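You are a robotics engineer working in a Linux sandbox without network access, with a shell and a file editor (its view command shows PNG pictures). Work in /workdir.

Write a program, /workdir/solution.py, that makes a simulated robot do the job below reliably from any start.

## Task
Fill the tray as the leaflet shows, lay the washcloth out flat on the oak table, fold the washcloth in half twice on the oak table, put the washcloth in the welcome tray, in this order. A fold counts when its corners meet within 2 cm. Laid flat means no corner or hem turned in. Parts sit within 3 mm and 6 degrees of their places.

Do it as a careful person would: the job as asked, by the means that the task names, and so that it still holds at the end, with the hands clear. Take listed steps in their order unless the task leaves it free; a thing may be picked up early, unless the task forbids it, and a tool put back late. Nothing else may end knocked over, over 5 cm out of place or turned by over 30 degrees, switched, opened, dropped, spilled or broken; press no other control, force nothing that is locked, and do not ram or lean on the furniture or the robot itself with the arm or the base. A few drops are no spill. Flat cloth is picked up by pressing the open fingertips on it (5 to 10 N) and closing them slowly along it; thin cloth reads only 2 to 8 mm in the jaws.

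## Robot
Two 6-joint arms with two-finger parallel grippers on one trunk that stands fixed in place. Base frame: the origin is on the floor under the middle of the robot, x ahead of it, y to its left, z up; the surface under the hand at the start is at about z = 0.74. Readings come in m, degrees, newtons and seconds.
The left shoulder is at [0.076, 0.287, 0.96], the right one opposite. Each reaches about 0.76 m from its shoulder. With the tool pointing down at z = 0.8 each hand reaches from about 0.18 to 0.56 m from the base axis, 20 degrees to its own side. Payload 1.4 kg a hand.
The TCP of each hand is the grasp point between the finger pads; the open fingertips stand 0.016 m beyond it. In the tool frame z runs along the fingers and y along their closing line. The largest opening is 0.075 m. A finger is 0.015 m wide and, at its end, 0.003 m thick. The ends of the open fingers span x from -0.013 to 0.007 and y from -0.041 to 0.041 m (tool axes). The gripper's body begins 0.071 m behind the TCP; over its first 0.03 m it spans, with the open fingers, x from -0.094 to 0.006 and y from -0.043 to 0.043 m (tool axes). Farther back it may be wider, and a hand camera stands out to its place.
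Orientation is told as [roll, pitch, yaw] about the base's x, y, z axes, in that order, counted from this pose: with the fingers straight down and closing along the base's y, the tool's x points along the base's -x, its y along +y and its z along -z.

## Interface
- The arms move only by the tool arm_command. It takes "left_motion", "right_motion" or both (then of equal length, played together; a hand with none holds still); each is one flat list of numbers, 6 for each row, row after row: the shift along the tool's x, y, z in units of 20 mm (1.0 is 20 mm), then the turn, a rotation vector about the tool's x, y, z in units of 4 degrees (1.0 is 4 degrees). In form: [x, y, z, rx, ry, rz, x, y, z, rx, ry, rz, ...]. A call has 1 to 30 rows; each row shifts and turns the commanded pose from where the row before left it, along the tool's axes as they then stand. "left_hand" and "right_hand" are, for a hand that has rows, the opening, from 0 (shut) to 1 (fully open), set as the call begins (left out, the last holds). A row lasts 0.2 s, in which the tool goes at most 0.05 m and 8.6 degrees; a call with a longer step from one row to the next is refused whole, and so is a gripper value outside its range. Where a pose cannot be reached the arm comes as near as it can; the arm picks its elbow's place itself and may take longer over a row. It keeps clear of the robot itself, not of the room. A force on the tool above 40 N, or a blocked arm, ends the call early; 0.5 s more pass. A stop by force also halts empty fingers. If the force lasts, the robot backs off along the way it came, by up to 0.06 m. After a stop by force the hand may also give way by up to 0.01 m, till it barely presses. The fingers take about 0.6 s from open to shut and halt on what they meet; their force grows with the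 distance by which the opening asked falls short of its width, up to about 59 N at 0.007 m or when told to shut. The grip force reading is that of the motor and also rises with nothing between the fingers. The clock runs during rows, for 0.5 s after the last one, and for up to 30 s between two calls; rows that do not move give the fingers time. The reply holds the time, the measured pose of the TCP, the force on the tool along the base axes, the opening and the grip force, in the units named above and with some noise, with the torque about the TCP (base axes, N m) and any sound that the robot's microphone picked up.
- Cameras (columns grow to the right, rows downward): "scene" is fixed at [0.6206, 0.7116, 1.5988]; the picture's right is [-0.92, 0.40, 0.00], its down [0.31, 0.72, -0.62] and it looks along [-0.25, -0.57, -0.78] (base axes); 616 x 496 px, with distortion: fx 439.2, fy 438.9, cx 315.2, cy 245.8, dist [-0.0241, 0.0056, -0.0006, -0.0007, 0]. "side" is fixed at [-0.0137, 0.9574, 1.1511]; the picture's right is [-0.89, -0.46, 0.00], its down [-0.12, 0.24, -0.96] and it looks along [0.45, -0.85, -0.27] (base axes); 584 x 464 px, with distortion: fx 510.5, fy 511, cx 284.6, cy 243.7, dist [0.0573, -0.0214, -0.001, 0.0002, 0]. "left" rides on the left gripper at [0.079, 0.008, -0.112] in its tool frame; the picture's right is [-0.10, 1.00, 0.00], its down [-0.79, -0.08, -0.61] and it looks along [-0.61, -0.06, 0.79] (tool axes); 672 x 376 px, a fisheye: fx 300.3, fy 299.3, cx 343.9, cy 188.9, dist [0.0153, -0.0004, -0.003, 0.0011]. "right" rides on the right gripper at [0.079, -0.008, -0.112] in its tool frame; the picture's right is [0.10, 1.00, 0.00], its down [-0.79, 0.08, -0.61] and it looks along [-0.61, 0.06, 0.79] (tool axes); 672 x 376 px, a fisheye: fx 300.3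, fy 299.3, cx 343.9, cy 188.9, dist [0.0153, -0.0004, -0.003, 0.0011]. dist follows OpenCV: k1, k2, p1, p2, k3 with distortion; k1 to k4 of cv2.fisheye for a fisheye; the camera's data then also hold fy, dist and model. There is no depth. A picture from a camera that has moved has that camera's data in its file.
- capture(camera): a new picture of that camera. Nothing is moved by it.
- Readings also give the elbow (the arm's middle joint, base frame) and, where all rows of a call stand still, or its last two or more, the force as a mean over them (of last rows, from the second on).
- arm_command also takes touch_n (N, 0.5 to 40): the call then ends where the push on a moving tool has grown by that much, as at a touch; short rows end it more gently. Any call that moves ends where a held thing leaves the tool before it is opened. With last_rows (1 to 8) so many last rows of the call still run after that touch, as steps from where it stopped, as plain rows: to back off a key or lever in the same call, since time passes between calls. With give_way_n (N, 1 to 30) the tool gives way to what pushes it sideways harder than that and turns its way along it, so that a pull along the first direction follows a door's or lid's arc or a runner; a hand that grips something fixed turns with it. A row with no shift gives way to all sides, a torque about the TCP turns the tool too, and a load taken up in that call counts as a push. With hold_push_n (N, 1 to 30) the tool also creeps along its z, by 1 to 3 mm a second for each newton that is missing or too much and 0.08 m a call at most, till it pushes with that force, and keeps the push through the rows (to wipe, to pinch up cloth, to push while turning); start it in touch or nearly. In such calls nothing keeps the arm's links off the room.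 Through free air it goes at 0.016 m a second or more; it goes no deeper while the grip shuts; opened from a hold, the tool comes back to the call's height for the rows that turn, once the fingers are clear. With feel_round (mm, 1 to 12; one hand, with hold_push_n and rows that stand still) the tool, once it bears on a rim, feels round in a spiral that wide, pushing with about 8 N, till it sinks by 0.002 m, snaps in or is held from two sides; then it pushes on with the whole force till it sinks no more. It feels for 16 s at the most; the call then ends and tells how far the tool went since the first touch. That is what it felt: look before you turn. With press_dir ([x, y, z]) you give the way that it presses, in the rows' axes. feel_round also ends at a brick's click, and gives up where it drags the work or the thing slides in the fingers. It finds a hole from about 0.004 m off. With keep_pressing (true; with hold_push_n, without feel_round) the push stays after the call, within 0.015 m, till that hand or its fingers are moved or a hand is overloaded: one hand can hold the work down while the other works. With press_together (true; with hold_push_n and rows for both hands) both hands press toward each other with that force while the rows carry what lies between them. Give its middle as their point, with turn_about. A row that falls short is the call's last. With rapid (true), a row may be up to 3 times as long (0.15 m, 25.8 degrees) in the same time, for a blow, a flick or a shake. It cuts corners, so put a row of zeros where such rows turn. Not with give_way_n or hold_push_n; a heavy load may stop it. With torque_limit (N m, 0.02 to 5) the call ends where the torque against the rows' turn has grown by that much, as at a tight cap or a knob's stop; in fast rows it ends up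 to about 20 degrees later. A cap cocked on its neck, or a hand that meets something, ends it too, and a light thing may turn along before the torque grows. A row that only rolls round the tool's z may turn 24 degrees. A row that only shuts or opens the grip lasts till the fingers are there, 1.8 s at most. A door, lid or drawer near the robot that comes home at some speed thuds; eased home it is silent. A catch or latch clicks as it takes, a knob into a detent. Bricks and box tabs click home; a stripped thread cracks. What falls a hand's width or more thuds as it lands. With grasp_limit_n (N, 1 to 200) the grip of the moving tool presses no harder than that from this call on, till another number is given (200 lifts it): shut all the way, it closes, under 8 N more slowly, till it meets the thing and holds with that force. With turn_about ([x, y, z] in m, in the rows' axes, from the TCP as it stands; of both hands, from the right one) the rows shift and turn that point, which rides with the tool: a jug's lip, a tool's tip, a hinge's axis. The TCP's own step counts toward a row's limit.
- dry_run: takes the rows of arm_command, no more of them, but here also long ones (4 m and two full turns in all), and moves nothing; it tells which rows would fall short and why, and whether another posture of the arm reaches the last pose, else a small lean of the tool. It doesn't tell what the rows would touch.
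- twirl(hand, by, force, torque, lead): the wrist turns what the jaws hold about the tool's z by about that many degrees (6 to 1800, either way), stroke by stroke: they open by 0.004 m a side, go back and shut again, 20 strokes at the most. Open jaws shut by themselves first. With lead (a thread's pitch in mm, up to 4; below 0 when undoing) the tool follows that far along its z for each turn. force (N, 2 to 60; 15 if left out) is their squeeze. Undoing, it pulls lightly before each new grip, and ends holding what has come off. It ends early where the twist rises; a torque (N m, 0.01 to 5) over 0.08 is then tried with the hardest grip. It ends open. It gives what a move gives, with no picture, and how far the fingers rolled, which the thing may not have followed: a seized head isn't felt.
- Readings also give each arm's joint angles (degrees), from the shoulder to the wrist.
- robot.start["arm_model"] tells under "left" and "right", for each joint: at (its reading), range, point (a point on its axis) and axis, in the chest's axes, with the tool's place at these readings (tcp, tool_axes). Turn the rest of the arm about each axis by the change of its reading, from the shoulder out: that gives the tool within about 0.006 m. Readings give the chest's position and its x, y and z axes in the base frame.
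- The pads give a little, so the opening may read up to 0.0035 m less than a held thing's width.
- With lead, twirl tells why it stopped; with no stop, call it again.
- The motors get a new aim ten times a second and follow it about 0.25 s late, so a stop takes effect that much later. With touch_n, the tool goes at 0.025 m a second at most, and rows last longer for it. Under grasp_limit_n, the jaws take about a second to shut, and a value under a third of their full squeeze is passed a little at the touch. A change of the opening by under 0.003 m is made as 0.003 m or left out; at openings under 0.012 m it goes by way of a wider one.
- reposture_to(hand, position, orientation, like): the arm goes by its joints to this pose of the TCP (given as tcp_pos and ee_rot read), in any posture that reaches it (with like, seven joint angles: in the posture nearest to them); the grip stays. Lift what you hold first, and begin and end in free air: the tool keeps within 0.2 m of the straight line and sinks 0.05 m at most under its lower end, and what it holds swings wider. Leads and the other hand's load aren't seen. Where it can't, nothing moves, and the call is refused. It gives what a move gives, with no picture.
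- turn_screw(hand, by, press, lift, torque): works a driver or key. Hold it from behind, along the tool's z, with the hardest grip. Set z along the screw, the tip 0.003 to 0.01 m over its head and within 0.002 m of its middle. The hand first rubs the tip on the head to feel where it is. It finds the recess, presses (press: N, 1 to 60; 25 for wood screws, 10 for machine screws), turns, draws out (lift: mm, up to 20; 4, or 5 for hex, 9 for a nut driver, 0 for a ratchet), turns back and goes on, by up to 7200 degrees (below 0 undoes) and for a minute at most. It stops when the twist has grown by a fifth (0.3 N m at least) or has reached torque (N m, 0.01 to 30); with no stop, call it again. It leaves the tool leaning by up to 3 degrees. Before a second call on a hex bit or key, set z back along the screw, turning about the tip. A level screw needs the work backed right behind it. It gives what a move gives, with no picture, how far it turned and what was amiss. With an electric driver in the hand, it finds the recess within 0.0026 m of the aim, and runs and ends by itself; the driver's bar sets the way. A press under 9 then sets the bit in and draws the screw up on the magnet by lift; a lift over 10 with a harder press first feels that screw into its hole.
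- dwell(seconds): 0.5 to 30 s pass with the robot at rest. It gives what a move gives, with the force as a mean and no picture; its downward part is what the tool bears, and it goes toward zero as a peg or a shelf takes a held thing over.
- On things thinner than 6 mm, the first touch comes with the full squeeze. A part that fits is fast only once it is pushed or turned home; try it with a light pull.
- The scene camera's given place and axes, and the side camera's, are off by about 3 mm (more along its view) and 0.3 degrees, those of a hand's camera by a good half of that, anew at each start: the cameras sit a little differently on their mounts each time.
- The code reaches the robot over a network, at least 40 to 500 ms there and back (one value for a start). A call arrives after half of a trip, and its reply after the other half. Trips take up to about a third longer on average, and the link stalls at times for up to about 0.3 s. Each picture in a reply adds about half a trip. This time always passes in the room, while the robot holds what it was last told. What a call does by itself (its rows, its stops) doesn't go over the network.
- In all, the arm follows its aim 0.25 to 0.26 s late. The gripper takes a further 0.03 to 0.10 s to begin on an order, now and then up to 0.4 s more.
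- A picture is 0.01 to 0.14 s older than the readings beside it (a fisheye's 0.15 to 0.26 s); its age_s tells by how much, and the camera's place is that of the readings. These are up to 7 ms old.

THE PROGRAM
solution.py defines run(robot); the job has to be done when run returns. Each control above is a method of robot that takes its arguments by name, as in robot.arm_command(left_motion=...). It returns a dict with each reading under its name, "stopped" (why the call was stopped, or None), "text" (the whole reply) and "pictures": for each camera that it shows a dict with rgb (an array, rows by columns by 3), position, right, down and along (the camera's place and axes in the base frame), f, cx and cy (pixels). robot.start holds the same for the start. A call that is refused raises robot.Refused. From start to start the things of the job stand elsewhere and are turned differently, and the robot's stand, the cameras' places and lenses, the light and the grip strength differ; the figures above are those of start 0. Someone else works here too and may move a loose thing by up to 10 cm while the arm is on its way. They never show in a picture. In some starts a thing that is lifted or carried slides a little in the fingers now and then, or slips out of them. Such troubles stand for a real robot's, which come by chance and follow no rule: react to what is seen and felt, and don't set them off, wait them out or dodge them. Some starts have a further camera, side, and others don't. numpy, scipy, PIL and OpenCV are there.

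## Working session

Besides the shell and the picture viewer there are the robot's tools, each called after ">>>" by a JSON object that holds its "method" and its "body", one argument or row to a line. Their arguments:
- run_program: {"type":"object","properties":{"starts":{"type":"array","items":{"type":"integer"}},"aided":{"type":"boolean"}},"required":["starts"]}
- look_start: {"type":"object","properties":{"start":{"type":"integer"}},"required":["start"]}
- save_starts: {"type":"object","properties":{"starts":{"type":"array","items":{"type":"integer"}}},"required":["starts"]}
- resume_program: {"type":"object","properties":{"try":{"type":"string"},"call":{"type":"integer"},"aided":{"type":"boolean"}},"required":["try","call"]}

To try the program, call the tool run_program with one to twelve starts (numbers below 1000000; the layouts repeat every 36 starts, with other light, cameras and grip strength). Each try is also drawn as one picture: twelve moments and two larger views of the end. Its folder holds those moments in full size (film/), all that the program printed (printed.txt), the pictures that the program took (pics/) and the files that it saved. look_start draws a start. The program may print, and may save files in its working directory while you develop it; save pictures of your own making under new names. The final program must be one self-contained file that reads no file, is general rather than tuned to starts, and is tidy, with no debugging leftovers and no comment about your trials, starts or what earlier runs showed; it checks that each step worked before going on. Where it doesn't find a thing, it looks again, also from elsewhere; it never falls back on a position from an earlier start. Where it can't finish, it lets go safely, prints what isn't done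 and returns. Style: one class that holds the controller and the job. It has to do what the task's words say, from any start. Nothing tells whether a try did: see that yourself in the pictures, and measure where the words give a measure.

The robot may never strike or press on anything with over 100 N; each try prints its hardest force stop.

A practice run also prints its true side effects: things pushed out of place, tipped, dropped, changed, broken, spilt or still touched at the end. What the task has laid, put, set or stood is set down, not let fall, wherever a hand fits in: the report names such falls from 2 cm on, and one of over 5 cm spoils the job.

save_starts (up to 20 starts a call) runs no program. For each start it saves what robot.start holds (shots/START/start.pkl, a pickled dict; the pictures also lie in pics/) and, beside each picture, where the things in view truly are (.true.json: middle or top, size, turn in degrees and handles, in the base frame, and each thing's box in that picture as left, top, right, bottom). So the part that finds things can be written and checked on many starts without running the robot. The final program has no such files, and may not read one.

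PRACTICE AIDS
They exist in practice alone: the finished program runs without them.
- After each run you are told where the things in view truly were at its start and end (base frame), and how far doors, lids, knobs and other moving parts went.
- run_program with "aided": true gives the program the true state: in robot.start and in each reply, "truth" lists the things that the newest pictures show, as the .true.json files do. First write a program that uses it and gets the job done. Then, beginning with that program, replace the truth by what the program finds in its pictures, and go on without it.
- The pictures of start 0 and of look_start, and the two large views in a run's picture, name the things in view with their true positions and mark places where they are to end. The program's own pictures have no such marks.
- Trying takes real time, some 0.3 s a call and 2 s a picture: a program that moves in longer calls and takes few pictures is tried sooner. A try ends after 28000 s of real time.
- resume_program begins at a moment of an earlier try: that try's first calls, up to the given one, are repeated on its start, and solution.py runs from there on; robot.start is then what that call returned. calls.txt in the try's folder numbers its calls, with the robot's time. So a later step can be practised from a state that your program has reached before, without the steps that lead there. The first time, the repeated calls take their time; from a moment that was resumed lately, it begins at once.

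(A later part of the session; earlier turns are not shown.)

>>> {"method": "run_program", "body": {
  "starts": [0,1,4,7,8,9,12,17,19,28,34,2],
  "aided": true
}}

```text
start 0: the program ran to its end; ended at 387 s after 152 calls; force stops 0; side effects: none; picture: runs/022_start0/film.png
truly, at the start (base frame, m): monoi flask middle [0.43, -0.341, 0.779], turned -104.0 degrees; lotion flask middle [0.261, -0.349, 0.779], turned 59.0 degrees; bath salts flask middle [0.318, -0.346, 0.779], turned 75.0 degrees; guest soap middle [0.608, -0.24, 0.752], turned -160.0 degrees; bud vase middle [0.591, -0.013, 0.764], turned -142.0 degrees; tiare flower middle [0.58, -0.112, 0.751], turned 138.0 degrees; washcloth middle [0.373, 0.149, 0.758], its own corners [[0.385, 0.245, 0.743], [0.411, 0.144, 0.743], [0.427, -0.003, 0.754], [0.255, 0.192, 0.743]], 38% lying open; oak table top [0.525, 0.375, 0.74], turned -90.0 degrees; welcome tray top [0.333, -0.175, 0.746], turned -90.0 degrees; welcome tray middle [0.38, -0.175, 0.751], turned -90.0 degrees; flower block middle [0.575, 0.055, 0.754], turned -90.0 degrees
truly, at the end (base frame, m): monoi flask middle [0.43, -0.341, 0.779], turned -104.0 degrees; lotion flask middle [0.261, -0.349, 0.779], turned 59.0 degrees; bath salts flask middle [0.318, -0.346, 0.779], turned 75.0 degrees; guest soap middle [0.608, -0.24, 0.752], turned -160.0 degrees; bud vase middle [0.591, -0.013, 0.764], turned -142.0 degrees; tiare flower middle [0.58, -0.112, 0.751], turned 138.0 degrees; washcloth middle [0.393, 0.121, 0.743], its own corners [[0.542, 0.26, 0.746], [0.539, -0.026, 0.747], [0.249, -0.025, 0.743], [0.251, 0.275, 0.745]], 95% lying open; oak table top [0.525, 0.375, 0.74], turned -90.0 degrees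; welcome tray top [0.333, -0.175, 0.746], turned -90.0 degrees; flower block middle [0.575, 0.055, 0.754], turned -90.0 degrees; welcome tray middle [0.38, -0.175, 0.751], turned -90.0 degrees; leaflet middle [0.754, -0.125, 0.873], turned -90.0 degrees; orange t-shirt middle [0.412, 0.599, 0.766], its own corners (two of the hem, then the upper outer ends) [[0.43, 0.591, 0.741], [0.396, 0.65, 0.741], [0.374, 0.686, 0.745], [0.479, 0.526, 0.741]], the middle of its top edge [0.412, 0.714, 0.741], 24% lying open
Traceback (most recent call last):
  File "solution.py", line 2217, in run
    experiment(keeper)
    ~~~~~~~~~~^^^^^^^^
  File "solution.py", line 2238, in experiment
    corners = H.flatten()
  File "solution.py", line 1950, in flatten
    raise RuntimeError("the washcloth does not lie flat")
RuntimeError: the washcloth does not lie flat

cpu 31.1 t 386.9 calls 152

start 1: the program ran to its end; ended at 401 s after 147 calls; force stops 0; side effects: none; picture: runs/022_start1/film.png
truly, at the start (base frame, m): monoi flask middle [0.455, -0.381, 0.779], turned 1.0 degrees; lotion flask middle [0.398, -0.388, 0.779], turned -7.0 degrees; bath salts flask middle [0.281, -0.31, 0.779], turned -104.0 degrees; guest soap middle [0.535, -0.388, 0.752], turned -165.0 degrees; bud vase middle [0.626, -0.401, 0.764], turned -44.0 degrees; tiare flower middle [0.675, 0.135, 0.751], turned -84.0 degrees; washcloth middle [0.449, 0.02, 0.758], its own corners [[0.414, 0.113, 0.743], [0.476, 0.035, 0.743], [0.573, -0.05, 0.743], [0.416, 0.014, 0.768]], 33% lying open; oak table top [0.625, 0.325, 0.74], turned -90.0 degrees; welcome tray top [0.433, -0.225, 0.746], turned -90.0 degrees
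truly, at the end (base frame, m): monoi flask middle [0.455, -0.381, 0.779], turned 1.0 degrees; lotion flask middle [0.398, -0.388, 0.779], turned -7.0 degrees; bath salts flask middle [0.281, -0.31, 0.779], turned -104.0 degrees; guest soap middle [0.535, -0.388, 0.752], turned -165.0 degrees; bud vase middle [0.626, -0.401, 0.764], turned -44.0 degrees; tiare flower middle [0.675, 0.135, 0.751], turned -84.0 degrees; washcloth middle [0.463, 0.071, 0.745], its own corners [[0.341, 0.225, 0.744], [0.384, -0.07, 0.743], [0.604, -0.072, 0.758], [0.611, 0.207, 0.747]], 84% lying open; oak table top [0.625, 0.325, 0.74], turned -90.0 degrees; welcome tray top [0.43, -0.23, 0.746], turned -90.0 degrees; flower block middle [0.675, 0.005, 0.754], turned -90.0 degrees; welcome tray middle [0.477, -0.231, 0.751], turned -90.0 degrees; leaflet middle [0.833, -0.221, 0.873], turned -88.0 degrees; orange t-shirt middle [0.512, 0.549, 0.766], its own corners (two of the hem, then the upper outer ends) [[0.53, 0.541, 0.741], [0.496, 0.599, 0.741], [0.474, 0.636, 0.745], [0.579, 0.476, 0.741]], the middle of its top edge [0.512, 0.664, 0.741], 24% lying open
Traceback (most recent call last):
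  File "solution.py", line 2217, in run
    experiment(keeper)
    ~~~~~~~~~~^^^^^^^^
  File "solution.py", line 2238, in experiment
    corners = H.flatten()
  File "solution.py", line 1950, in flatten
    raise RuntimeError("the washcloth does not lie flat")
RuntimeError: the washcloth does not lie flat

cpu 28.5 t 400.3 calls 147

start 4: the program ran to its end; ended at 342 s after 144 calls; force stops 0; side effects: none; picture: runs/022_start4/film.png
truly, at the start (base frame, m): monoi flask middle [0.482, -0.322, 0.779], turned -116.0 degrees; lotion flask middle [0.284, -0.327, 0.779], turned 47.0 degrees; bath salts flask middle [0.586, -0.181, 0.779], turned -97.0 degrees; guest soap middle [0.6, -0.246, 0.752], turned 117.0 degrees; bud vase middle [0.61, -0.025, 0.764], turned 6.0 degrees; tiare flower middle [0.448, 0.105, 0.751], turned 158.0 degrees; washcloth middle [0.33, 0.167, 0.76], its own corners [[0.326, 0.258, 0.743], [0.362, 0.157, 0.743], [0.404, 0.041, 0.743], [0.211, 0.188, 0.743]], 34% lying open; oak table top [0.525, 0.375, 0.74], turned -90.0 degrees; welcome tray top [0.333, -0.175, 0.746], turned -90.0 degrees; flower block middle [0.575, 0.055, 0.754], turned -90.0 degrees; welcome tray middle [0.38, -0.175, 0.751], turned -90.0 degrees
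truly, at the end (base frame, m): monoi flask middle [0.482, -0.322, 0.779], turned -116.0 degrees; lotion flask middle [0.284, -0.327, 0.779], turned 47.0 degrees; bath salts flask middle [0.586, -0.181, 0.779], turned -97.0 degrees; guest soap middle [0.6, -0.246, 0.752], turned 117.0 degrees; bud vase middle [0.61, -0.025, 0.764], turned 6.0 degrees; tiare flower middle [0.504, 0.04, 0.751], turned 93.0 degrees; washcloth middle [0.331, 0.104, 0.747], its own corners [[0.445, 0.233, 0.743], [0.452, -0.059, 0.743], [0.209, -0.023, 0.754], [0.203, 0.257, 0.743]], 84% lying open; oak table top [0.525, 0.375, 0.74], turned -90.0 degrees; welcome tray top [0.333, -0.175, 0.746], turned -90.0 degrees; welcome tray middle [0.38, -0.175, 0.751], turned -90.0 degrees; flower block middle [0.575, 0.055, 0.754], turned -90.0 degrees; orange t-shirt middle [0.412, 0.599, 0.766], its own corners (two of the hem, then the upper outer ends) [[0.43, 0.591, 0.741], [0.396, 0.65, 0.741], [0.374, 0.686, 0.745], [0.478, 0.526, 0.741]], the middle of its top edge [0.412, 0.714, 0.741], 24% lying open
Traceback (most recent call last):
  File "solution.py", line 2217, in run
    experiment(keeper)
    ~~~~~~~~~~^^^^^^^^
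  File "solution.py", line 2238, in experiment
    corners = H.flatten()
  File "solution.py", line 1950, in flatten
    raise RuntimeError("the washcloth does not lie flat")
RuntimeError: the washcloth does not lie flat

cpu 30.5 t 341.9 calls 144

start 7: the program ran to its end; ended at 293 s after 130 calls; force stops 0; side effects: none; picture: runs/022_start7/film.png
truly, at the start (base frame, m): monoi flask middle [0.418, -0.475, 0.779], turned 124.0 degrees; lotion flask middle [0.335, -0.492, 0.779], turned 41.0 degrees; bath salts flask middle [0.207, -0.476, 0.779], turned 10.0 degrees; guest soap middle [0.583, -0.286, 0.752], turned 68.0 degrees; bud vase middle [0.463, -0.084, 0.764], turned -96.0 degrees; tiare flower middle [0.527, 0.096, 0.751], turned 52.0 degrees; washcloth middle [0.313, 0.0, 0.763], its own corners [[0.324, 0.094, 0.743], [0.338, -0.008, 0.743], [0.389, -0.053, 0.759], [0.219, 0.063, 0.745]], 24% lying open; oak table top [0.525, 0.225, 0.74], turned -90.0 degrees; welcome tray top [0.333, -0.325, 0.746], turned -90.0 degrees; welcome tray middle [0.38, -0.325, 0.751], turned -90.0 degrees; flower block middle [0.575, -0.095, 0.754], turned -90.0 degrees
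truly, at the end (base frame, m): monoi flask middle [0.418, -0.475, 0.779], turned 124.0 degrees; lotion flask middle [0.335, -0.492, 0.779], turned 41.0 degrees; bath salts flask middle [0.207, -0.476, 0.779], turned 10.0 degrees; guest soap middle [0.583, -0.286, 0.752], turned 68.0 degrees; bud vase middle [0.463, -0.084, 0.764], turned -96.0 degrees; tiare flower middle [0.536, 0.093, 0.751], turned 52.0 degrees; washcloth middle [0.415, 0.011, 0.749], its own corners [[0.552, 0.156, 0.745], [0.525, -0.115, 0.743], [0.286, -0.147, 0.746], [0.281, 0.149, 0.743]], 82% lying open; oak table top [0.525, 0.225, 0.74], turned -90.0 degrees; welcome tray top [0.333, -0.325, 0.746], turned -90.0 degrees; flower block middle [0.575, -0.095, 0.754], turned -90.0 degrees; welcome tray middle [0.38, -0.325, 0.751], turned -90.0 degrees; leaflet middle [0.754, -0.275, 0.873], turned -90.0 degrees; orange t-shirt middle [0.412, 0.449, 0.766], its own corners (two of the hem, then the upper outer ends) [[0.43, 0.441, 0.741], [0.396, 0.5, 0.741], [0.374, 0.536, 0.745], [0.479, 0.376, 0.741]], the middle of its top edge [0.412, 0.564, 0.741], 24% lying open
Traceback (most recent call last):
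  File "solution.py", line 2217, in run
    experiment(keeper)
    ~~~~~~~~~~^^^^^^^^
  File "solution.py", line 2238, in experiment
    corners = H.flatten()
  File "solution.py", line 1950, in flatten
    raise RuntimeError("the washcloth does not lie flat")
RuntimeError: the washcloth does not lie flat

cpu 29.9 t 292.6 calls 130

start 8: the program ran to its end; ended at 309 s after 140 calls; force stops 0; side effects: none; picture: runs/022_start8/film.png
truly, at the start (base frame, m): monoi flask middle [0.472, -0.442, 0.779], turned 16.0 degrees; lotion flask middle [0.346, -0.471, 0.779], turned 74.0 degrees; bath salts flask middle [0.276, -0.444, 0.779], turned -56.0 degrees; guest soap middle [0.658, -0.44, 0.752], turned -83.0 degrees; bud vase middle [0.571, -0.329, 0.764], turned -10.0 degrees; tiare flower middle [0.508, -0.021, 0.751], turned -173.0 degrees; washcloth middle [0.312, -0.011, 0.76], its own corners [[0.323, 0.085, 0.743], [0.355, -0.013, 0.743], [0.377, -0.137, 0.771], [0.192, 0.027, 0.743]], 35% lying open; oak table top [0.525, 0.275, 0.74], turned -90.0 degrees; welcome tray top [0.333, -0.275, 0.746], turned -90.0 degrees; flower block middle [0.575, -0.045, 0.754], turned -90.0 degrees; welcome tray middle [0.38, -0.275, 0.751], turned -90.0 degrees
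truly, at the end (base frame, m): monoi flask middle [0.472, -0.442, 0.779], turned 16.0 degrees; lotion flask middle [0.346, -0.471, 0.779], turned 74.0 degrees; bath salts flask middle [0.276, -0.444, 0.779], turned -56.0 degrees; guest soap middle [0.658, -0.44, 0.752], turned -83.0 degrees; bud vase middle [0.571, -0.329, 0.764], turned -10.0 degrees; tiare flower middle [0.549, -0.025, 0.751], turned -24.0 degrees; washcloth middle [0.4, 0.012, 0.744], its own corners [[0.505, 0.134, 0.743], [0.523, -0.153, 0.743], [0.237, -0.118, 0.744], [0.274, 0.17, 0.743]], 94% lying open; oak table top [0.525, 0.275, 0.74], turned -90.0 degrees; welcome tray top [0.331, -0.277, 0.746], turned -90.0 degrees; welcome tray middle [0.378, -0.277, 0.751], turned -90.0 degrees; flower block middle [0.575, -0.045, 0.754], turned -90.0 degrees
Traceback (most recent call last):
  File "solution.py", line 2217, in run
    experiment(keeper)
    ~~~~~~~~~~^^^^^^^^
  File "solution.py", line 2238, in experiment
    corners = H.flatten()
  File "solution.py", line 1950, in flatten
    raise RuntimeError("the washcloth does not lie flat")
RuntimeError: the washcloth does not lie flat

cpu 29.3 t 309.3 calls 140

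start 9: the program ran to its end; ended at 114 s after 48 calls; force stops 0; side effects: none; picture: runs/022_start9/film.png
truly, at the start (base frame, m): monoi flask middle [0.438, -0.39, 0.779], turned -59.0 degrees; lotion flask middle [0.285, -0.366, 0.779], turned -159.0 degrees; bath salts flask middle [0.384, -0.42, 0.779], turned 166.0 degrees; guest soap middle [0.578, -0.205, 0.752], turned -10.0 degrees; bud vase middle [0.39, -0.075, 0.764], turned 167.0 degrees; tiare flower middle [0.531, -0.039, 0.751], turned -173.0 degrees; washcloth middle [0.335, 0.091, 0.763], its own corners [[0.311, 0.172, 0.743], [0.364, 0.09, 0.743], [0.448, 0.018, 0.747], [0.216, 0.107, 0.752]], 23% lying open; oak table top [0.525, 0.325, 0.74], turned -90.0 degrees; welcome tray top [0.333, -0.225, 0.746], turned -90.0 degrees; welcome tray middle [0.38, -0.225, 0.751], turned -90.0 degrees; flower block middle [0.575, 0.005, 0.754], turned -90.0 degrees
truly, at the end (base frame, m): monoi flask middle [0.438, -0.39, 0.779], turned -59.0 degrees; lotion flask middle [0.285, -0.366, 0.779], turned -159.0 degrees; bath salts flask middle [0.384, -0.42, 0.779], turned 166.0 degrees; guest soap middle [0.578, -0.205, 0.752], turned -10.0 degrees; bud vase middle [0.39, -0.075, 0.764], turned 167.0 degrees; tiare flower middle [0.531, -0.039, 0.751], turned -173.0 degrees; washcloth middle [0.335, 0.091, 0.763], its own corners [[0.311, 0.172, 0.743], [0.364, 0.09, 0.743], [0.448, 0.018, 0.747], [0.216, 0.107, 0.752]], 23% lying open; oak table top [0.525, 0.325, 0.74], turned -90.0 degrees; welcome tray top [0.333, -0.225, 0.746], turned -90.0 degrees; flower block middle [0.575, 0.005, 0.754], turned -90.0 degrees; welcome tray middle [0.38, -0.225, 0.751],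 turned -90.0 degrees; leaflet middle [0.742, -0.206, 0.873], turned -94.0 degrees
Error: the right arm was stopped on its way

During handling of the above exception, another exception occurred:

Traceback (most recent call last):
  File "solution.py", line 2217, in run
    experiment(keeper)
    ~~~~~~~~~~^^^^^^^^
  File "solution.py", line 2238, in experiment
    corners = H.flatten()
  File "solution.py", line 1949, in flatten
    self.abandon_cloth()
    ~~~~~~~~~~~~~~~~~~^^
  File "solution.py", line 1825, in abandon_cloth
    self.rise(hand)
    ~~~~~~~~~^^^^^^
  File "solution.py", line 1451, in rise
    self.steer(hand, [self.clear_pose(hand, place - 0.03 * UP, tool)])
    ~~~~~~~~~~^^^^^^^^^^^^^^^^^^^^^^^^^^^^^^^^^^^^^^^^^^^^^^^^^^^^^^^^
  File "solution.py", line 373, in steer
    raise RuntimeError(f"the {hand} arm was stopped: {why}")
RuntimeError: the right arm was stopped: row 1 (row 1: the arm would meet the other arm; short by 0.021 m and 5.0 degrees)

cpu 23.6 t 113.8 calls 48

start 12: the program ran to its end; ended at 134 s after 53 calls; force stops 0; side effects: face cloth is still touched; picture: runs/022_start12/film.png
truly, at the start (base frame, m): monoi flask middle [0.389, -0.305, 0.779], turned -141.0 degrees; lotion flask middle [0.259, -0.265, 0.779], turned 72.0 degrees; bath salts flask middle [0.322, -0.304, 0.779], turned -97.0 degrees; guest soap middle [0.648, -0.25, 0.752], turned -68.0 degrees; bud vase middle [0.641, -0.039, 0.764], turned 138.0 degrees; tiare flower middle [0.607, 0.055, 0.751], turned 80.0 degrees; washcloth middle [0.421, 0.178, 0.758], its own corners [[0.395, 0.275, 0.743], [0.454, 0.191, 0.743], [0.534, 0.079, 0.768], [0.299, 0.177, 0.743]], 35% lying open; oak table top [0.575, 0.425, 0.74],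 turned -90.0 degrees; welcome tray top [0.383, -0.125, 0.746], turned -90.0 degrees; welcome tray middle [0.43, -0.125, 0.751], turned -90.0 degrees
truly, at the end (base frame, m): monoi flask middle [0.389, -0.305, 0.779], turned -141.0 degrees; lotion flask middle [0.259, -0.265, 0.779], turned 72.0 degrees; bath salts flask middle [0.322, -0.304, 0.779], turned -97.0 degrees; guest soap middle [0.648, -0.25, 0.752], turned -68.0 degrees; bud vase middle [0.641, -0.039, 0.764], turned 138.0 degrees; tiare flower middle [0.682, 0.023, 0.773], turned 140.0 degrees; washcloth middle [0.422, 0.18, 0.758], its own corners [[0.395, 0.275, 0.743], [0.456, 0.191, 0.743], [0.509, 0.1, 0.775], [0.297, 0.177, 0.751]], 31% lying open; oak table top [0.575, 0.425, 0.74], turned -90.0 degrees; welcome tray top [0.383, -0.125, 0.746], turned -90.0 degrees; flower block middle [0.625, 0.105, 0.754], turned -90.0 degrees; welcome tray middle [0.43, -0.125, 0.751], turned -90.0 degrees; leaflet middle [0.807, -0.067, 0.873], turned -89.0 degrees
ay({hand: self.joints_for(hand, place + np.outer((0, 0.008, 0.016, 0.016), UP), np.array([tool] * 4))
    ~~~~~~~~~^^^^^^^^^^^^^^^^^^^^^^^^^^^^^^^^^^^^^^^^^^^^^^^^^^^^^^^^^^^^^^^^^^^^^^^^^^^^^^^^^^^^^^^^^^^^^^^^^^^
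               for hand, (place, tool) in poses.items()})
               ^^^^^^^^^^^^^^^^^^^^^^^^^^^^^^^^^^^^^^^^^^
  File "solution.py", line 2158, in play
    result = super().play(tracks, grip, **options)
  File "solution.py", line 315, in play
    self.now = self.robot.arm_command(**options)
               ~~~~~~~~~~~~~~~~~~~~~~^^^^^^^^^^^
  File "solution.py", line 2080, in call
    reply = getattr(self.inner, name)(**args)
           ~~~~~~~~~~~~^^
Refused: row 1 steps farther than a row can; nothing moved

cpu 23.8 t 133.5 calls 53

start 17: the program ran to its end; ended at 249 s after 105 calls; force stops 0; side effects: face cloth is still touched; picture: runs/022_start17/film.png
truly, at the start (base frame, m): monoi flask middle [0.579, -0.193, 0.779], turned 50.0 degrees; lotion flask middle [0.238, -0.337, 0.779], turned 94.0 degrees; bath salts flask middle [0.526, -0.335, 0.779], turned 87.0 degrees; guest soap middle [0.435, -0.325, 0.752], turned 42.0 degrees; bud vase middle [0.576, -0.28, 0.764], turned -15.0 degrees; tiare flower middle [0.54, 0.001, 0.751], turned -44.0 degrees; washcloth middle [0.31, 0.102, 0.757], its own corners [[0.272, 0.199, 0.743], [0.342, 0.12, 0.743], [0.435, 0.008, 0.743], [0.185, 0.052, 0.743]], 39% lying open; oak table top [0.525, 0.375, 0.74], turned -90.0 degrees; welcome tray top [0.333, -0.175, 0.746], turned -90.0 degrees; flower block middle [0.575, 0.055, 0.754], turned -90.0 degrees; welcome tray middle [0.38, -0.175, 0.751], turned -90.0 degrees
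truly, at the end (base frame, m): monoi flask middle [0.579, -0.193, 0.779], turned 50.0 degrees; lotion flask middle [0.238, -0.337, 0.779], turned 94.0 degrees; bath salts flask middle [0.526, -0.335, 0.779], turned 87.0 degrees; guest soap middle [0.435, -0.325, 0.752], turned 42.0 degrees; bud vase middle [0.576, -0.28, 0.764], turned -15.0 degrees; tiare flower middle [0.614, 0.007, 0.751], turned 42.0 degrees; washcloth middle [0.456, 0.108, 0.748], its own corners [[0.522, 0.257, 0.747], [0.522, -0.041, 0.743], [0.5, -0.024, 0.791], [0.498, 0.249, 0.78]], 48% lying open; oak table top [0.525, 0.375, 0.74], turned -90.0 degrees; welcome tray top [0.333, -0.175, 0.746], turned -90.0 degrees; flower block middle [0.575, 0.055, 0.754], turned -90.0 degrees; welcome tray middle [0.38, -0.175, 0.751], turned -90.0 degrees; leaflet middle [0.758, -0.169, 0.873], turned -89.0 degrees; orange t-shirt middle [0.412, 0.599, 0.766], its own corners (two of the hem, then the upper outer ends) [[0.43, 0.591, 0.741], [0.396, 0.65, 0.741], [0.374, 0.686, 0.745], [0.479, 0.526, 0.741]], the middle of its top edge [0.412, 0.714, 0.741], 24% lying open
flat 0.97 t 222.9
Traceback (most recent call last):
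  File "solution.py", line 2217, in run
    experiment(keeper)
    ~~~~~~~~~~^^^^^^^^
  File "solution.py", line 2241, in experiment
    H.fold_over(corners)
    ~~~~~~~~~~~^^^^^^^^^
  File "solution.py", line 1987, in fold_over
    self.let_go(HANDS, 0.04, 0.04 * ahead + 0.02 * UP)
    ~~~~~~~~~~~^^^^^^^^^^^^^^^^^^^^^^^^^^^^^^^^^^^^^^^
  File "solution.py", line 1817, in let_go
    self.glide({hand: [end, self.clear_pose(hand, *end)] for hand, end in ends.items()}, 0.015)
    ~~~~~~~~~~^^^^^^^^^^^^^^^^^^^^^^^^^^^^^^^^^^^^^^^^^^^^^^^^^^^^^^^^^^^^^^^^^^^^^^^^^^^^^^^^^
  File "solution.py", line 345, in glide
    tracks = self.lines(paths, step)
  File "solution.py", line 339, in lines
    raise RuntimeError(f"a straight move is beyond the {hand} arm")
RuntimeError: a straight move is beyond the right arm

cpu 26.2 t 249.1 calls 105

start 19: the program ran to its end; ended at 325 s after 141 calls; force stops 0; side effects: none; picture: runs/022_start19/film.png
truly, at the start (base frame, m): monoi flask middle [0.664, -0.312, 0.779], turned 22.0 degrees; lotion flask middle [0.275, -0.351, 0.779], turned 57.0 degrees; bath salts flask middle [0.357, -0.331, 0.779], turned 105.0 degrees; guest soap middle [0.496, -0.353, 0.752], turned 153.0 degrees; bud vase middle [0.574, -0.184, 0.764], turned 83.0 degrees; tiare flower middle [0.496, -0.015, 0.751], turned -79.0 degrees; washcloth middle [0.379, 0.179, 0.762], its own corners [[0.394, 0.265, 0.743], [0.398, 0.164, 0.743], [0.447, 0.071, 0.745], [0.307, 0.245, 0.756]], 25% lying open; oak table top [0.525, 0.375, 0.74], turned -90.0 degrees; welcome tray top [0.333, -0.175, 0.746], turned -90.0 degrees; flower block middle [0.575, 0.055, 0.754], turned -90.0 degrees; welcome tray middle [0.38, -0.175, 0.751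], turned -90.0 degrees
truly, at the end (base frame, m): monoi flask middle [0.664, -0.312, 0.779], turned 22.0 degrees; lotion flask middle [0.275, -0.351, 0.779], turned 57.0 degrees; bath salts flask middle [0.357, -0.331, 0.779], turned 105.0 degrees; guest soap middle [0.496, -0.353, 0.752], turned 153.0 degrees; bud vase middle [0.574, -0.184, 0.764], turned 83.0 degrees; tiare flower middle [0.441, 0.026, 0.751], turned -116.0 degrees; washcloth middle [0.378, 0.112, 0.747], its own corners [[0.469, 0.258, 0.743], [0.448, -0.033, 0.743], [0.248, -0.038, 0.75], [0.229, 0.252, 0.743]], 83% lying open; oak table top [0.525, 0.375, 0.74], turned -90.0 degrees; welcome tray top [0.333, -0.175, 0.746], turned -90.0 degrees; welcome tray middle [0.38, -0.175, 0.751], turned -90.0 degrees; flower block middle [0.575, 0.055, 0.754], turned -90.0 degrees; orange t-shirt middle [0.412, 0.599, 0.766], its own corners (two of the hem, then the upper outer ends) [[0.43, 0.591, 0.741], [0.396, 0.65, 0.741], [0.374, 0.686, 0.745], [0.479, 0.526, 0.741]], the middle of its top edge [0.412, 0.714, 0.741], 24% lying open
Traceback (most recent call last):
  File "solution.py", line 2217, in run
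    experiment(keeper)
    ~~~~~~~~~~^^^^^^^^
  File "solution.py", line 2238, in experiment
    corners = H.flatten()
  File "solution.py", line 1950, in flatten
    raise RuntimeError("the washcloth does not lie flat")
RuntimeError: the washcloth does not lie flat

cpu 30.4 t 324.4 calls 141

start 28: the program ran to its end; ended at 356 s after 152 calls; force stops 0; side effects: face cloth is still touched; picture: runs/022_start28/film.png
truly, at the start (base frame, m): monoi flask middle [0.355, -0.467, 0.779], turned -126.0 degrees; lotion flask middle [0.473, -0.441, 0.779], turned 93.0 degrees; bath salts flask middle [0.548, -0.459, 0.779], turned 92.0 degrees; guest soap middle [0.705, -0.415, 0.752], turned -77.0 degrees; bud vase middle [0.598, -0.061, 0.764], turned 26.0 degrees; tiare flower middle [0.692, -0.011, 0.751], turned -49.0 degrees; washcloth middle [0.417, -0.03, 0.76], its own corners [[0.384, 0.06, 0.743], [0.455, -0.017, 0.744], [0.53, -0.137, 0.76], [0.304, -0.04, 0.743]], 35% lying open; oak table top [0.625, 0.275, 0.74], turned -90.0 degrees; welcome tray top [0.433, -0.275, 0.746], turned -90.0 degrees; welcome tray middle [0.48, -0.275, 0.751], turned -90.0 degrees
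truly, at the end (base frame, m): monoi flask middle [0.355, -0.467, 0.779], turned -126.0 degrees; lotion flask middle [0.473, -0.441, 0.779], turned 93.0 degrees; bath salts flask middle [0.548, -0.459, 0.779], turned 92.0 degrees; guest soap middle [0.705, -0.415, 0.752], turned -77.0 degrees; bud vase middle [0.614, -0.051, 0.764], turned 31.0 degrees; tiare flower middle [0.692, -0.011, 0.751], turned -49.0 degrees; washcloth middle [0.433, 0.033, 0.746], its own corners [[0.547, 0.183, 0.762], [0.584, -0.057, 0.746], [0.305, -0.118, 0.743], [0.343, 0.143, 0.743]], 80% lying open; oak table top [0.625, 0.275, 0.74], turned -90.0 degrees; welcome tray top [0.433, -0.275, 0.746], turned -90.0 degrees; flower block middle [0.648, 0.003, 0.754], turned -71.0 degrees; welcome tray middle [0.48, -0.275, 0.751], turned -90.0 degrees; leaflet middle [0.853, -0.206, 0.873], turned -90.0 degrees; orange t-shirt middle [0.512, 0.499, 0.766], its own corners (two of the hem, then the upper outer ends) [[0.53, 0.491, 0.741], [0.496, 0.549, 0.741], [0.474, 0.586, 0.745], [0.579, 0.426, 0.741]], the middle of its top edge [0.512, 0.614, 0.741], 24% lying open
ay({hand: self.joints_for(hand, place + np.outer((0, 0.008, 0.016, 0.016), UP), np.array([tool] * 4))
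    ~~~~~~~~~^^^^^^^^^^^^^^^^^^^^^^^^^^^^^^^^^^^^^^^^^^^^^^^^^^^^^^^^^^^^^^^^^^^^^^^^^^^^^^^^^^^^^^^^^^^^^^^^^^^
               for hand, (place, tool) in poses.items()})
               ^^^^^^^^^^^^^^^^^^^^^^^^^^^^^^^^^^^^^^^^^^
  File "solution.py", line 2158, in play
    result = super().play(tracks, grip, **options)
  File "solution.py", line 315, in play
    self.now = self.robot.arm_command(**options)
               ~~~~~~~~~~~~~~~~~~~~~~^^^^^^^^^^^
  File "solution.py", line 2080, in call
    reply = getattr(self.inner, name)(**args)
           ~~~~~~~~~~~~^^
Refused: row 1 steps farther than a row can; nothing moved

cpu 27.8 t 356.3 calls 152

start 34: the program ran to its end; ended at 273 s after 105 calls; force stops 0; side effects: face cloth is still touched; picture: runs/022_start34/film.png
truly, at the start (base frame, m): monoi flask middle [0.479, -0.466, 0.779], turned -12.0 degrees; lotion flask middle [0.283, -0.438, 0.779], turned -149.0 degrees; bath salts flask middle [0.342, -0.415, 0.779], turned -97.0 degrees; guest soap middle [0.606, -0.442, 0.752], turned 31.0 degrees; bud vase middle [0.646, -0.318, 0.764], turned -63.0 degrees; tiare flower middle [0.647, -0.25, 0.751], turned -142.0 degrees; washcloth middle [0.349, 0.058, 0.761], its own corners [[0.364, 0.147, 0.743], [0.37, 0.046, 0.743], [0.421, -0.054, 0.743], [0.283, 0.127, 0.753]], 26% lying open; oak table top [0.575, 0.275, 0.74], turned -90.0 degrees; welcome tray top [0.383, -0.275, 0.746], turned -90.0 degrees; welcome tray middle [0.43, -0.275, 0.751], turned -90.0 degrees; flower block middle [0.625, -0.045, 0.754], turned -90.0 degrees
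truly, at the end (base frame, m): monoi flask middle [0.479, -0.466, 0.779], turned -12.0 degrees; lotion flask middle [0.283, -0.438, 0.779], turned -149.0 degrees; bath salts flask middle [0.342, -0.415, 0.779], turned -97.0 degrees; guest soap middle [0.606, -0.442, 0.752], turned 31.0 degrees; bud vase middle [0.646, -0.318, 0.764], turned -63.0 degrees; tiare flower middle [0.647, -0.25, 0.751], turned -142.0 degrees; washcloth middle [0.456, 0.03, 0.748], its own corners [[0.511, 0.182, 0.747], [0.536, -0.115, 0.744], [0.514, -0.099, 0.79], [0.491, 0.174, 0.78]], 50% lying open; oak table top [0.575, 0.275, 0.74], turned -90.0 degrees; welcome tray top [0.383, -0.275, 0.746], turned -90.0 degrees; flower block middle [0.625, -0.045, 0.754], turned -90.0 degrees; welcome tray middle [0.43, -0.275, 0.751], turned -90.0 degrees; leaflet middle [0.796, -0.243, 0.873], turned -92.0 degrees; orange t-shirt middle [0.462, 0.499, 0.766], its own corners (two of the hem, then the upper outer ends) [[0.48, 0.491, 0.741], [0.446, 0.549, 0.741], [0.424, 0.586, 0.745], [0.529, 0.426, 0.741]], the middle of its top edge [0.462, 0.614, 0.741], 24% lying open
flat 0.98 t 247.4
Traceback (most recent call last):
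  File "solution.py", line 2217, in run
    experiment(keeper)
    ~~~~~~~~~~^^^^^^^^
  File "solution.py", line 2241, in experiment
    H.fold_over(corners)
    ~~~~~~~~~~~^^^^^^^^^
  File "solution.py", line 1987, in fold_over
    self.let_go(HANDS, 0.04, 0.04 * ahead + 0.02 * UP)
    ~~~~~~~~~~~^^^^^^^^^^^^^^^^^^^^^^^^^^^^^^^^^^^^^^^
  File "solution.py", line 1817, in let_go
    self.glide({hand: [end, self.clear_pose(hand, *end)] for hand, end in ends.items()}, 0.015)
    ~~~~~~~~~~^^^^^^^^^^^^^^^^^^^^^^^^^^^^^^^^^^^^^^^^^^^^^^^^^^^^^^^^^^^^^^^^^^^^^^^^^^^^^^^^^
  File "solution.py", line 345, in glide
    tracks = self.lines(paths, step)
  File "solution.py", line 339, in lines
    raise RuntimeError(f"a straight move is beyond the {hand} arm")
RuntimeError: a straight move is beyond the right arm

cpu 26.7 t 273.3 calls 105

start 2: the program ran to its end; ended at 228 s after 103 calls; force stops 0; side effects: welcome lotion is still touched; face cloth is still touched; picture: runs/022_start2/film.png
truly, at the start (base frame, m): monoi flask middle [0.57, -0.413, 0.779], turned -4.0 degrees; lotion flask middle [0.284, -0.101, 0.779], turned 36.0 degrees; bath salts flask middle [0.321, -0.497, 0.779], turned 110.0 degrees; guest soap middle [0.409, -0.483, 0.752], turned -86.0 degrees; bud vase middle [0.503, -0.156, 0.764], turned 74.0 degrees; tiare flower middle [0.622, -0.193, 0.751], turned -72.0 degrees; washcloth middle [0.376, -0.016, 0.758], its own corners [[0.353, 0.076, 0.743], [0.408, -0.004, 0.743], [0.492, -0.113, 0.743], [0.249, -0.022, 0.743]], 34% lying open; oak table top [0.525, 0.225, 0.74], turned -90.0 degrees; welcome tray top [0.333, -0.325, 0.746], turned -90.0 degrees; welcome tray middle [0.38, -0.325, 0.751], turned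 -90.0 degrees; flower block middle [0.575, -0.095, 0.754], turned -90.0 degrees
truly, at the end (base frame, m): monoi flask middle [0.57, -0.413, 0.779], turned -4.0 degrees; lotion flask middle [0.286, -0.144, 0.781], turned 57.0 degrees; bath salts flask middle [0.321, -0.497, 0.779], turned 110.0 degrees; guest soap middle [0.409, -0.483, 0.752], turned -86.0 degrees; bud vase middle [0.498, -0.166, 0.764], turned 78.0 degrees; tiare flower middle [0.622, -0.193, 0.751], turned -72.0 degrees; washcloth middle [0.41, 0.039, 0.745], its own corners [[0.506, 0.158, 0.743], [0.543, -0.104, 0.765], [0.263, -0.095, 0.743], [0.313, 0.18, 0.743]], 86% lying open; oak table top [0.525, 0.225, 0.74], turned -90.0 degrees; welcome tray top [0.333, -0.325, 0.746], turned -90.0 degrees; flower block middle [0.575, -0.095, 0.754], turned -90.0 degrees; welcome tray middle [0.38, -0.325, 0.751], turned -90.0 degrees; leaflet middle [0.754, -0.275, 0.873], turned -90.0 degrees
ay({hand: self.joints_for(hand, place + np.outer((0, 0.008, 0.016, 0.016), UP), np.array([tool] * 4))
    ~~~~~~~~~^^^^^^^^^^^^^^^^^^^^^^^^^^^^^^^^^^^^^^^^^^^^^^^^^^^^^^^^^^^^^^^^^^^^^^^^^^^^^^^^^^^^^^^^^^^^^^^^^^^
               for hand, (place, tool) in poses.items()})
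               ^^^^^^^^^^^^^^^^^^^^^^^^^^^^^^^^^^^^^^^^^^
  File "solution.py", line 2158, in play
    result = super().play(tracks, grip, **options)
  File "solution.py", line 315, in play
    self.now = self.robot.arm_command(**options)
               ~~~~~~~~~~~~~~~~~~~~~~^^^^^^^^^^^
  File "solution.py", line 2080, in call
    reply = getattr(self.inner, name)(**args)
           ~~~~~~~~~~~~^^
Refused: row 1 steps farther than a row can; nothing moved

cpu 28.1 t 228.3 calls 103
```

```bash
cd /workdir/runs; for s in 0 1 4 7 8 17 ; do echo "== $s"; cut -c1-230 022_start$s/notes.txt; done
```

```text
== 0
[37 t=91] edge 0.166 -0.2021 [0.3735 0.1115 0.74  ]
[42 t=113] seen False open 0.38 area 0.3599 [[379, 241, 3], [403, 140, 3], [417, -7, 14], [248, 190, 3]]
[42 t=113] hems [(np.float64(1.7), np.float64(1.6)), (np.float64(3.5), np.float64(0.5)), (np.float64(4.9), np.float64(0.2)), (np.float64(6.4), np.float64(3.4)), (np.float64(7.1), np.float64(0.6)), (np.float64(7.3), np.float64(5.5)
[42 t=113] spread -1 [(array([0.251, 0.186]), -49, -60), (array([ 0.417, -0.01 ]), 133, 45)]
[51 t=140] pinched [4.0, 4.0]
[55 t=148] taut 0.2452
[66 t=182] seen False open 0.85 area 0.8413 [[465, 228, 3], [458, -53, 3], [212, -33, 6], [214, 249, 3]]
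[66 t=182] hems [(np.float64(1.9), np.float64(1.8)), (np.float64(2.7), np.float64(0.6)), (np.float64(3.0), np.float64(4.2)), (np.float64(3.3), np.float64(2.3)), (np.float64(10.1), np.float64(2.9)), (np.float64(10.0), np.float64(1.
[66 t=182] spread -1 [(array([0.216, 0.245]), -24, -30), (array([ 0.212, -0.032]), 46, 45)]
[74 t=200] pinched [4.0, 4.0]
[76 t=206] taut 0.2225
[89 t=240] seen False open 0.82 area 0.7904 [[472, 264, 3], [485, -30, 3], [215, -15, 20], [212, 237, 18]]
[89 t=240] hems [(np.float64(1.8), np.float64(0.3)), (np.float64(2.9), np.float64(2.9)), (np.float64(3.0), np.float64(4.2)), (np.float64(4.3), np.float64(1.4)), (np.float64(10.4), np.float64(3.0)), (np.float64(11.0), np.float64(2.
[89 t=240] spread 1 [(array([0.47 , 0.262]), 48, 45), (array([ 0.484, -0.027]), -43, -45)]
[97 t=259] pinched [4.4, 4.0]
[100 t=266] taut 0.2429
[113 t=298] seen False open 0.88 area 0.8642 [[547, 244, 6], [527, -33, 3], [262, -34, 5], [262, 264, 4]]
[113 t=298] hems [(np.float64(1.1), np.float64(0.1)), (np.float64(2.0), np.float64(1.1)), (np.float64(2.5), np.float64(6.8)), (np.float64(3.3), np.float64(3.5)), (np.float64(4.2), np.float64(2.4)), (np.float64(5.0), np.float64(1.1
[113 t=298] spread -1 [(array([0.264, 0.26 ]), -44, -45), (array([ 0.264, -0.032]), 45, 45)]
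[121 t=316] pinched [3.6, 4.0]
[124 t=322] taut 0.2434
[136 t=347] seen False open 0.89 area 0.8597 [[504, 247, 5], [475, -51, 3], [221, -28, 8], [209, 245, 4]]
[136 t=347] hems [(np.float64(1.5), np.float64(0.3)), (np.float64(1.6), np.float64(4.2)), (np.float64(2.5), np.float64(1.7)), (np.float64(3.1), np.float64(2.4)), (np.float64(6.1), np.float64(3.3)), (np.float64(7.0), np.float64(0.9
[136 t=347] spread 1 [(array([0.5  , 0.245]), 41, 45), (array([ 0.47, -0.05]), -54, -45)]
[144 t=367] pinched [4.0, 3.6]
[148 t=375] taut 0.253
== 1
[37 t=98] edge 0.276 -0.2028 [0.4525 0.0643 0.74  ]
[46 t=137] seen False open 0.33 area 0.3095 [[414, 113, 3], [476, 34, 3], [572, -51, 3], [416, 14, 28]]
[46 t=137] hems [(np.float64(3.5), np.float64(2.1)), (np.float64(3.9), np.float64(6.2)), (np.float64(4.8), np.float64(0.9)), (np.float64(5.7), np.float64(2.6)), (np.float64(7.8), np.float64(4.4)), (np.float64(8.0), None)]
[46 t=137] spread 1 [(array([0.426, 0.15 ]), 77, 15), (array([ 0.57 , -0.053]), 9, -45)]
[54 t=157] pinched [4.8, 4.4]
[62 t=173] taut 0.3366
[70 t=191] seen False open 0.63 area 0.5965 [[581, 293, 3], [397, 64, 6], [622, -121, 7], [462, 117, 8]]
[70 t=191] hems [(np.float64(1.5), np.float64(3.5)), (np.float64(2.1), np.float64(2.0)), (np.float64(4.6), np.float64(3.7)), (np.float64(4.9), np.float64(3.6)), (np.float64(6.6), np.float64(4.1)), (np.float64(9.9), np.float64(4.2)
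[70 t=191] spread -1 [(array([0.4  , 0.066]), 9, -45), (array([ 0.623, -0.116]), 67, 0)]
[75 t=206] the washcloth's corner is not where it was
[85 t=229] seen False open 0.63 area 0.5954 [[581, 293, 3], [397, 64, 6], [622, -121, 7], [462, 117, 8]]
[85 t=229] hems [(np.float64(1.8), np.float64(3.5)), (np.float64(1.6), np.float64(1.9)), (np.float64(5.1), np.float64(3.6)), (np.float64(5.5), np.float64(4.0)), (np.float64(6.6), np.float64(4.0)), (np.float64(9.8), np.float64(4.1)
[85 t=229] spread -1 [(array([0.581, 0.288]), -69, -30), (array([0.399, 0.064]), 12, 45)]
[93 t=252] pinched [3.7, 4.1000000000000005]
[97 t=261] taut 0.2563
[110 t=298] seen False open 0.96 area 0.9243 [[288, 205, 6], [293, -82, 3], [569, -97, 3], [582, 200, 9]]
[110 t=298] hems [(np.float64(1.3), np.float64(4.5)), (np.float64(1.7), np.float64(2.0)), (np.float64(2.0), np.float64(0.0)), (np.float64(2.1), np.float64(3.4)), (np.float64(9.3), np.float64(1.6)), (np.float64(9.8), np.float64(2.1
[110 t=298] spread -1 [(array([0.293, 0.201]), -35, -45), (array([ 0.295, -0.079]), 43, 45)]
[118 t=320] pinched [5.8999999999999995, 4.1000000000000005]
[121 t=327] taut 0.2429
[132 t=358] seen False open 0.82 area 0.7986 [[304, 205, 11], [307, -73, 17], [534, -106, 3], [578, 188, 9]]
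[132 t=358] hems [(np.float64(1.4), np.float64(0.8)), (np.float64(2.5), np.float64(0.1)), (np.float64(2.8), np.float64(5.0)), (np.float64(3.6), np.float64(3.3)), (np.float64(4.0), np.float64(9.1)), (np.float64(6.9), np.float64(0.2
[132 t=358] spread 1 [(array([0.58 , 0.188]), 34, 45), (array([ 0.533, -0.102]), -55, -45)]
[140 t=381] pinched [3.7, 4.1000000000000005]
[143 t=388] taut 0.2452
== 4
[37 t=80] edge 0.182 -0.202 [0.3735 0.117  0.74  ]
[42 t=100] seen False open 0.34 area 0.3278 [[330, 260, 3], [366, 159, 3], [408, 43, 3], [215, 190, 3]]
[42 t=100] hems [(np.float64(1.8), None), (np.float64(3.1), np.float64(0.7)), (np.float64(5.4), np.float64(0.2)), (np.float64(6.8), np.float64(6.2)), (np.float64(6.8), np.float64(3.5)), (np.float64(11.2), np.float64(0.7))]
[42 t=100] nudge [ 0.0841 -0.0419  0.    ]
[49 t=120] pinched [4.1000000000000005]
[58 t=138] seen False open 0.44 area 0.4238 [[329, 260, 3], [390, 149, 3], [487, -6, 17], [227, 97, 3]]
[58 t=138] hems [(np.float64(2.1), np.float64(2.7)), (np.float64(4.6), np.float64(1.5)), (np.float64(4.9), np.float64(2.4)), (np.float64(5.5), np.float64(0.9)), (np.float64(5.9), np.float64(1.5)), (np.float64(6.2), np.float64(5.3)
[58 t=138] spread -1 [(array([0.23 , 0.097]), 37, -15), (array([ 0.488, -0.009]), 145, 45)]
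[66 t=157] pinched [5.1000000000000005, 4.6]
[68 t=162] taut 0.2259
[79 t=189] seen False open 0.75 area 0.7266 [[457, 295, 7], [454, 3, 3], [230, -24, 17], [224, 255, 4]]
[79 t=189] hems [(np.float64(1.7), np.float64(0.2)), (np.float64(2.3), np.float64(1.4)), (np.float64(4.5), None), (np.float64(4.2), np.float64(4.1)), (np.float64(6.1), np.float64(1.3)), (np.float64(6.6), None)]
[79 t=189] spread 1 [(array([0.456, 0.293]), 46, 45), (array([0.45 , 0.002]), -48, -45)]
[87 t=209] pinched [4.3, 3.8]
[91 t=217] taut 0.2543
[104 t=253] seen False open 0.89 area 0.8696 [[558, 253, 5], [549, -7, 3], [272, -24, 5], [266, 273, 8]]
[104 t=253] hems [(np.float64(1.3), np.float64(0.1)), (np.float64(1.9), np.float64(7.3)), (np.float64(2.6), np.float64(4.3)), (np.float64(3.3), np.float64(1.1)), (np.float64(10.1), np.float64(2.0)), (np.float64(10.2), np.float64(1
[104 t=253] spread -1 [(array([0.269, 0.268]), -47, -45), (array([ 0.27 , -0.024]), 45, 45)]
[112 t=269] pinched [3.5, 4.3]
[116 t=277] taut 0.2618
[129 t=306] seen False open 0.92 area 0.8902 [[506, 224, 3], [459, -65, 16], [224, -42, 3], [211, 254, 3]]
[129 t=306] hems [(np.float64(0.9), np.float64(1.6)), (np.float64(1.2), np.float64(5.1)), (np.float64(2.1), np.float64(1.6)), (np.float64(3.6), np.float64(3.1)), (np.float64(9.7), np.float64(2.6)), (np.float64(9.6), np.float64(2.1
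[129 t=306] spread -1 [(array([0.211, 0.253]), -25, -30), (array([ 0.224, -0.038]), 53, 45)]
[137 t=323] pinched [4.3, 4.3]
[140 t=330] taut 0.2325
== 7
[37 t=70] edge 0.166 -0.2038 [0.3735 0.03   0.74  ]
[42 t=91] seen False open 0.24 area 0.2215 [[315, 92, 3], [329, -10, 3], [380, -55, 19], [210, 61, 5]]
[42 t=91] hems [(np.float64(4.3), None), (np.float64(5.0), None), (np.float64(5.2), None), (np.float64(5.8), np.float64(2.2)), (np.float64(5.9), np.float64(5.1)), (np.float64(6.1), np.float64(1.6))]
[42 t=91] nudge [0.1049 0.0233 0.    ]
[49 t=108] pinched [7.5]
[57 t=123] seen False open 0.3 area 0.2896 [[433, 130, 3], [427, 10, 3], [463, -37, 11], [266, 49, 3]]
[57 t=123] hems [(np.float64(4.1), None), (np.float64(4.1), np.float64(1.4)), (np.float64(4.4), np.float64(2.1)), (np.float64(5.0), np.float64(2.7)), (np.float64(5.3), None), (np.float64(5.8), np.float64(3.8))]
[57 t=123] spread -1 [(array([0.449, 0.146]), -105, -45), (array([ 0.292, -0.026]), 53, 45)]
[61 t=130] the washcloth's corner is not where it was
[69 t=142] seen False open 0.3 area 0.2849 [[433, 130, 3], [427, 10, 3], [463, -37, 11], [266, 49, 3]]
[69 t=142] hems [(np.float64(4.2), np.float64(7.0)), (np.float64(4.5), np.float64(2.1)), (np.float64(4.4), np.float64(1.4)), (np.float64(5.1), np.float64(2.7)), (np.float64(5.1), None), (np.float64(5.9), np.float64(4.5))]
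[69 t=142] spread -1 [(array([0.45 , 0.141]), -103, -45), (array([ 0.297, -0.029]), 57, 45)]
[78 t=167] pinched [6.6, 3.8]
[80 t=171] taut 0.1888
[82 t=178] the washcloth is no longer held as it was: row 17 (row 17: the arm would meet the other arm; short by 0.015 m and 0.0 degrees)
[91 t=189] seen False open 0.48 area 0.4695 [[251, 148, 3], [401, 105, 3], [393, 36, 9], [175, 1, 3]]
[91 t=189] hems [(np.float64(2.7), np.float64(5.0)), (np.float64(4.4), None), (np.float64(4.9), np.float64(2.9)), (np.float64(5.7), np.float64(1.6)), (np.float64(5.4), np.float64(3.6)), (np.float64(6.1), np.float64(2.4))]
[91 t=189] spread -1 [(array([0.174, 0.002]), 28, -15), (array([ 0.429, -0.024]), 138, 30)]
[100 t=214] pinched [4.5, 6.2]
[104 t=222] taut 0.2519
[114 t=246] seen False open 0.75 area 0.7413 [[462, 160, 7], [430, -133, 3], [279, -82, 8], [235, 180, 3]]
[114 t=246] hems [(np.float64(2.3), np.float64(2.9)), (np.float64(2.7), np.float64(0.9)), (np.float64(3.8), np.float64(5.1)), (np.float64(4.9), np.float64(3.7)), (np.float64(5.1), np.float64(0.3)), (np.float64(5.0), None)]
[114 t=246] spread 1 [(array([0.458, 0.16 ]), 44, 45), (array([ 0.429, -0.131]), -6, 0)]
[123 t=271] pinched [4.6, 4.3]
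[126 t=277] taut 0.2324
== 8
[37 t=77] edge 0.17 -0.2039 [0.3735 0.03   0.74  ]
[43 t=104] seen False open 0.35 area 0.3473 [[318, 87, 3], [350, -11, 3], [371, -135, 31], [187, 30, 3]]
[43 t=104] hems [(np.float64(3.2), np.float64(3.4)), (np.float64(3.2), np.float64(1.6)), (np.float64(5.6), np.float64(0.9)), (np.float64(5.9), np.float64(3.6)), (np.float64(6.6), None), (np.float64(12.1), np.float64(0.4))]
[43 t=104] spread 1 [(array([0.343, 0.118]), 82, 45), (array([ 0.373, -0.155]), -50, -45)]
[51 t=123] pinched [3.5, 2.9]
[62 t=139] taut 0.3986
[72 t=158] seen False open 0.51 area 0.4925 [[546, 244, 3], [345, 32, 3], [502, -170, 24], [385, 49, 8]]
[72 t=158] hems [(np.float64(2.0), np.float64(1.6)), (np.float64(2.3), np.float64(0.7)), (np.float64(5.3), np.float64(1.3)), (np.float64(10.0), np.float64(1.3)), (np.float64(14.4), np.float64(1.8)), (np.float64(15.8), np.float64(3
[72 t=158] spread -1 [(array([0.346, 0.033]), 1, -45), (array([ 0.512, -0.185]), 75, 15)]
[80 t=173] pinched [4.3, 4.3]
[82 t=178] taut 0.2242
[92 t=199] seen False open 0.78 area 0.7672 [[471, 154, 3], [447, -119, 10], [224, -119, 5], [256, 129, 3]]
[92 t=199] hems [(np.float64(1.6), np.float64(1.1)), (np.float64(2.3), np.float64(1.5)), (np.float64(2.9), np.float64(3.5)), (np.float64(3.6), np.float64(3.2)), (np.float64(9.8), np.float64(1.3)), (np.float64(9.7), np.float64(0.9)
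[92 t=199] spread 1 [(array([0.494, 0.16 ]), 48, 45), (array([ 0.448, -0.115]), -83, -45)]
[100 t=217] pinched [4.3, 3.8]
[104 t=225] taut 0.2562
[114 t=245] seen False open 0.9 area 0.913 [[517, 159, 3], [535, -121, 4], [244, -97, 3], [299, 181, 3]]
[114 t=245] hems [(np.float64(1.4), np.float64(2.6)), (np.float64(2.1), np.float64(0.6)), (np.float64(3.0), np.float64(0.4)), (np.float64(3.8), np.float64(3.4)), (np.float64(10.8), np.float64(2.2)), (np.float64(10.5), np.float64(1
[114 t=245] spread -1 [(array([ 0.247, -0.095]), 43, -45), (array([ 0.533, -0.116]), 137, 45)]
[123 t=268] pinched [4.3, 3.8]
[124 t=269] the washcloth is no longer held as it was: row 3 (row 3: the arm would meet the other arm; short by 0.013 m and 5.0 degrees)
[136 t=298] seen False open 0.94 area 0.9416 [[500, 136, 3], [517, -151, 3], [231, -115, 4], [269, 173, 3]]
[136 t=298] hems [(np.float64(1.3), np.float64(2.0)), (np.float64(2.3), np.float64(0.6)), (np.float64(2.7), np.float64(0.3)), (np.float64(3.6), np.float64(4.1)), (np.float64(9.7), np.float64(1.7)), (np.float64(10.0), np.float64(2.
[136 t=298] spread -1 [(array([ 0.228, -0.114]), 36, -45), (array([ 0.516, -0.146]), 125, 45)]
[138 t=307] no free way for the right arm
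== 17
[38 t=82] edge 0.182 -0.2029 [0.3735 0.1184 0.74  ]
[44 t=112] seen False open 0.39 area 0.3695 [[275, 202, 3], [345, 123, 3], [439, 12, 3], [189, 54, 3]]
[44 t=112] hems [(np.float64(1.6), np.float64(4.9)), (np.float64(2.8), np.float64(1.7)), (np.float64(4.8), np.float64(2.3)), (np.float64(5.2), np.float64(0.5)), (np.float64(6.3), np.float64(3.9)), (np.float64(9.4), np.float64(2.0)
[44 t=112] spread -1 [(array([0.19 , 0.054]), 40, -15), (array([0.435, 0.013]), 135, 0)]
[52 t=128] pinched [5.3, 4.0]
[55 t=136] taut 0.2215
[66 t=167] seen False open 0.82 area 0.7792 [[480, 292, 8], [462, -1, 3], [233, -20, 3], [211, 246, 8]]
[66 t=167] hems [(np.float64(1.2), np.float64(0.6)), (np.float64(2.1), np.float64(4.3)), (np.float64(2.4), np.float64(1.9)), (np.float64(3.7), np.float64(1.7)), (np.float64(3.9), np.float64(2.8)), (np.float64(6.0), np.float64(2.0)
[66 t=167] spread 1 [(array([0.479, 0.286]), 43, 45), (array([0.459, 0.001]), -59, -45)]
[74 t=186] pinched [4.2, 4.0]
[77 t=192] taut 0.2401
[90 t=223] seen True open 0.97 area 0.9529 [[535, 263, 8], [535, -32, 6], [253, -37, 5], [248, 257, 8]]
[98 t=237] pinched [3.9, 4.2]
[99 t=237] pinched open 0.92 area  [[528, 262, 7], [527, -35, 5], [273, -26, 37], [264, 253, 24]]
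[101 t=241] far corner left [0.5233 0.2602 0.744 ]
[102 t=241] far corner right [ 0.5278 -0.0327  0.744 ]
[104 t=248] over open 0.48 area  [[525, 261, 7], [527, -36, 3], [495, -16, 41], [491, 256, 26]]
```

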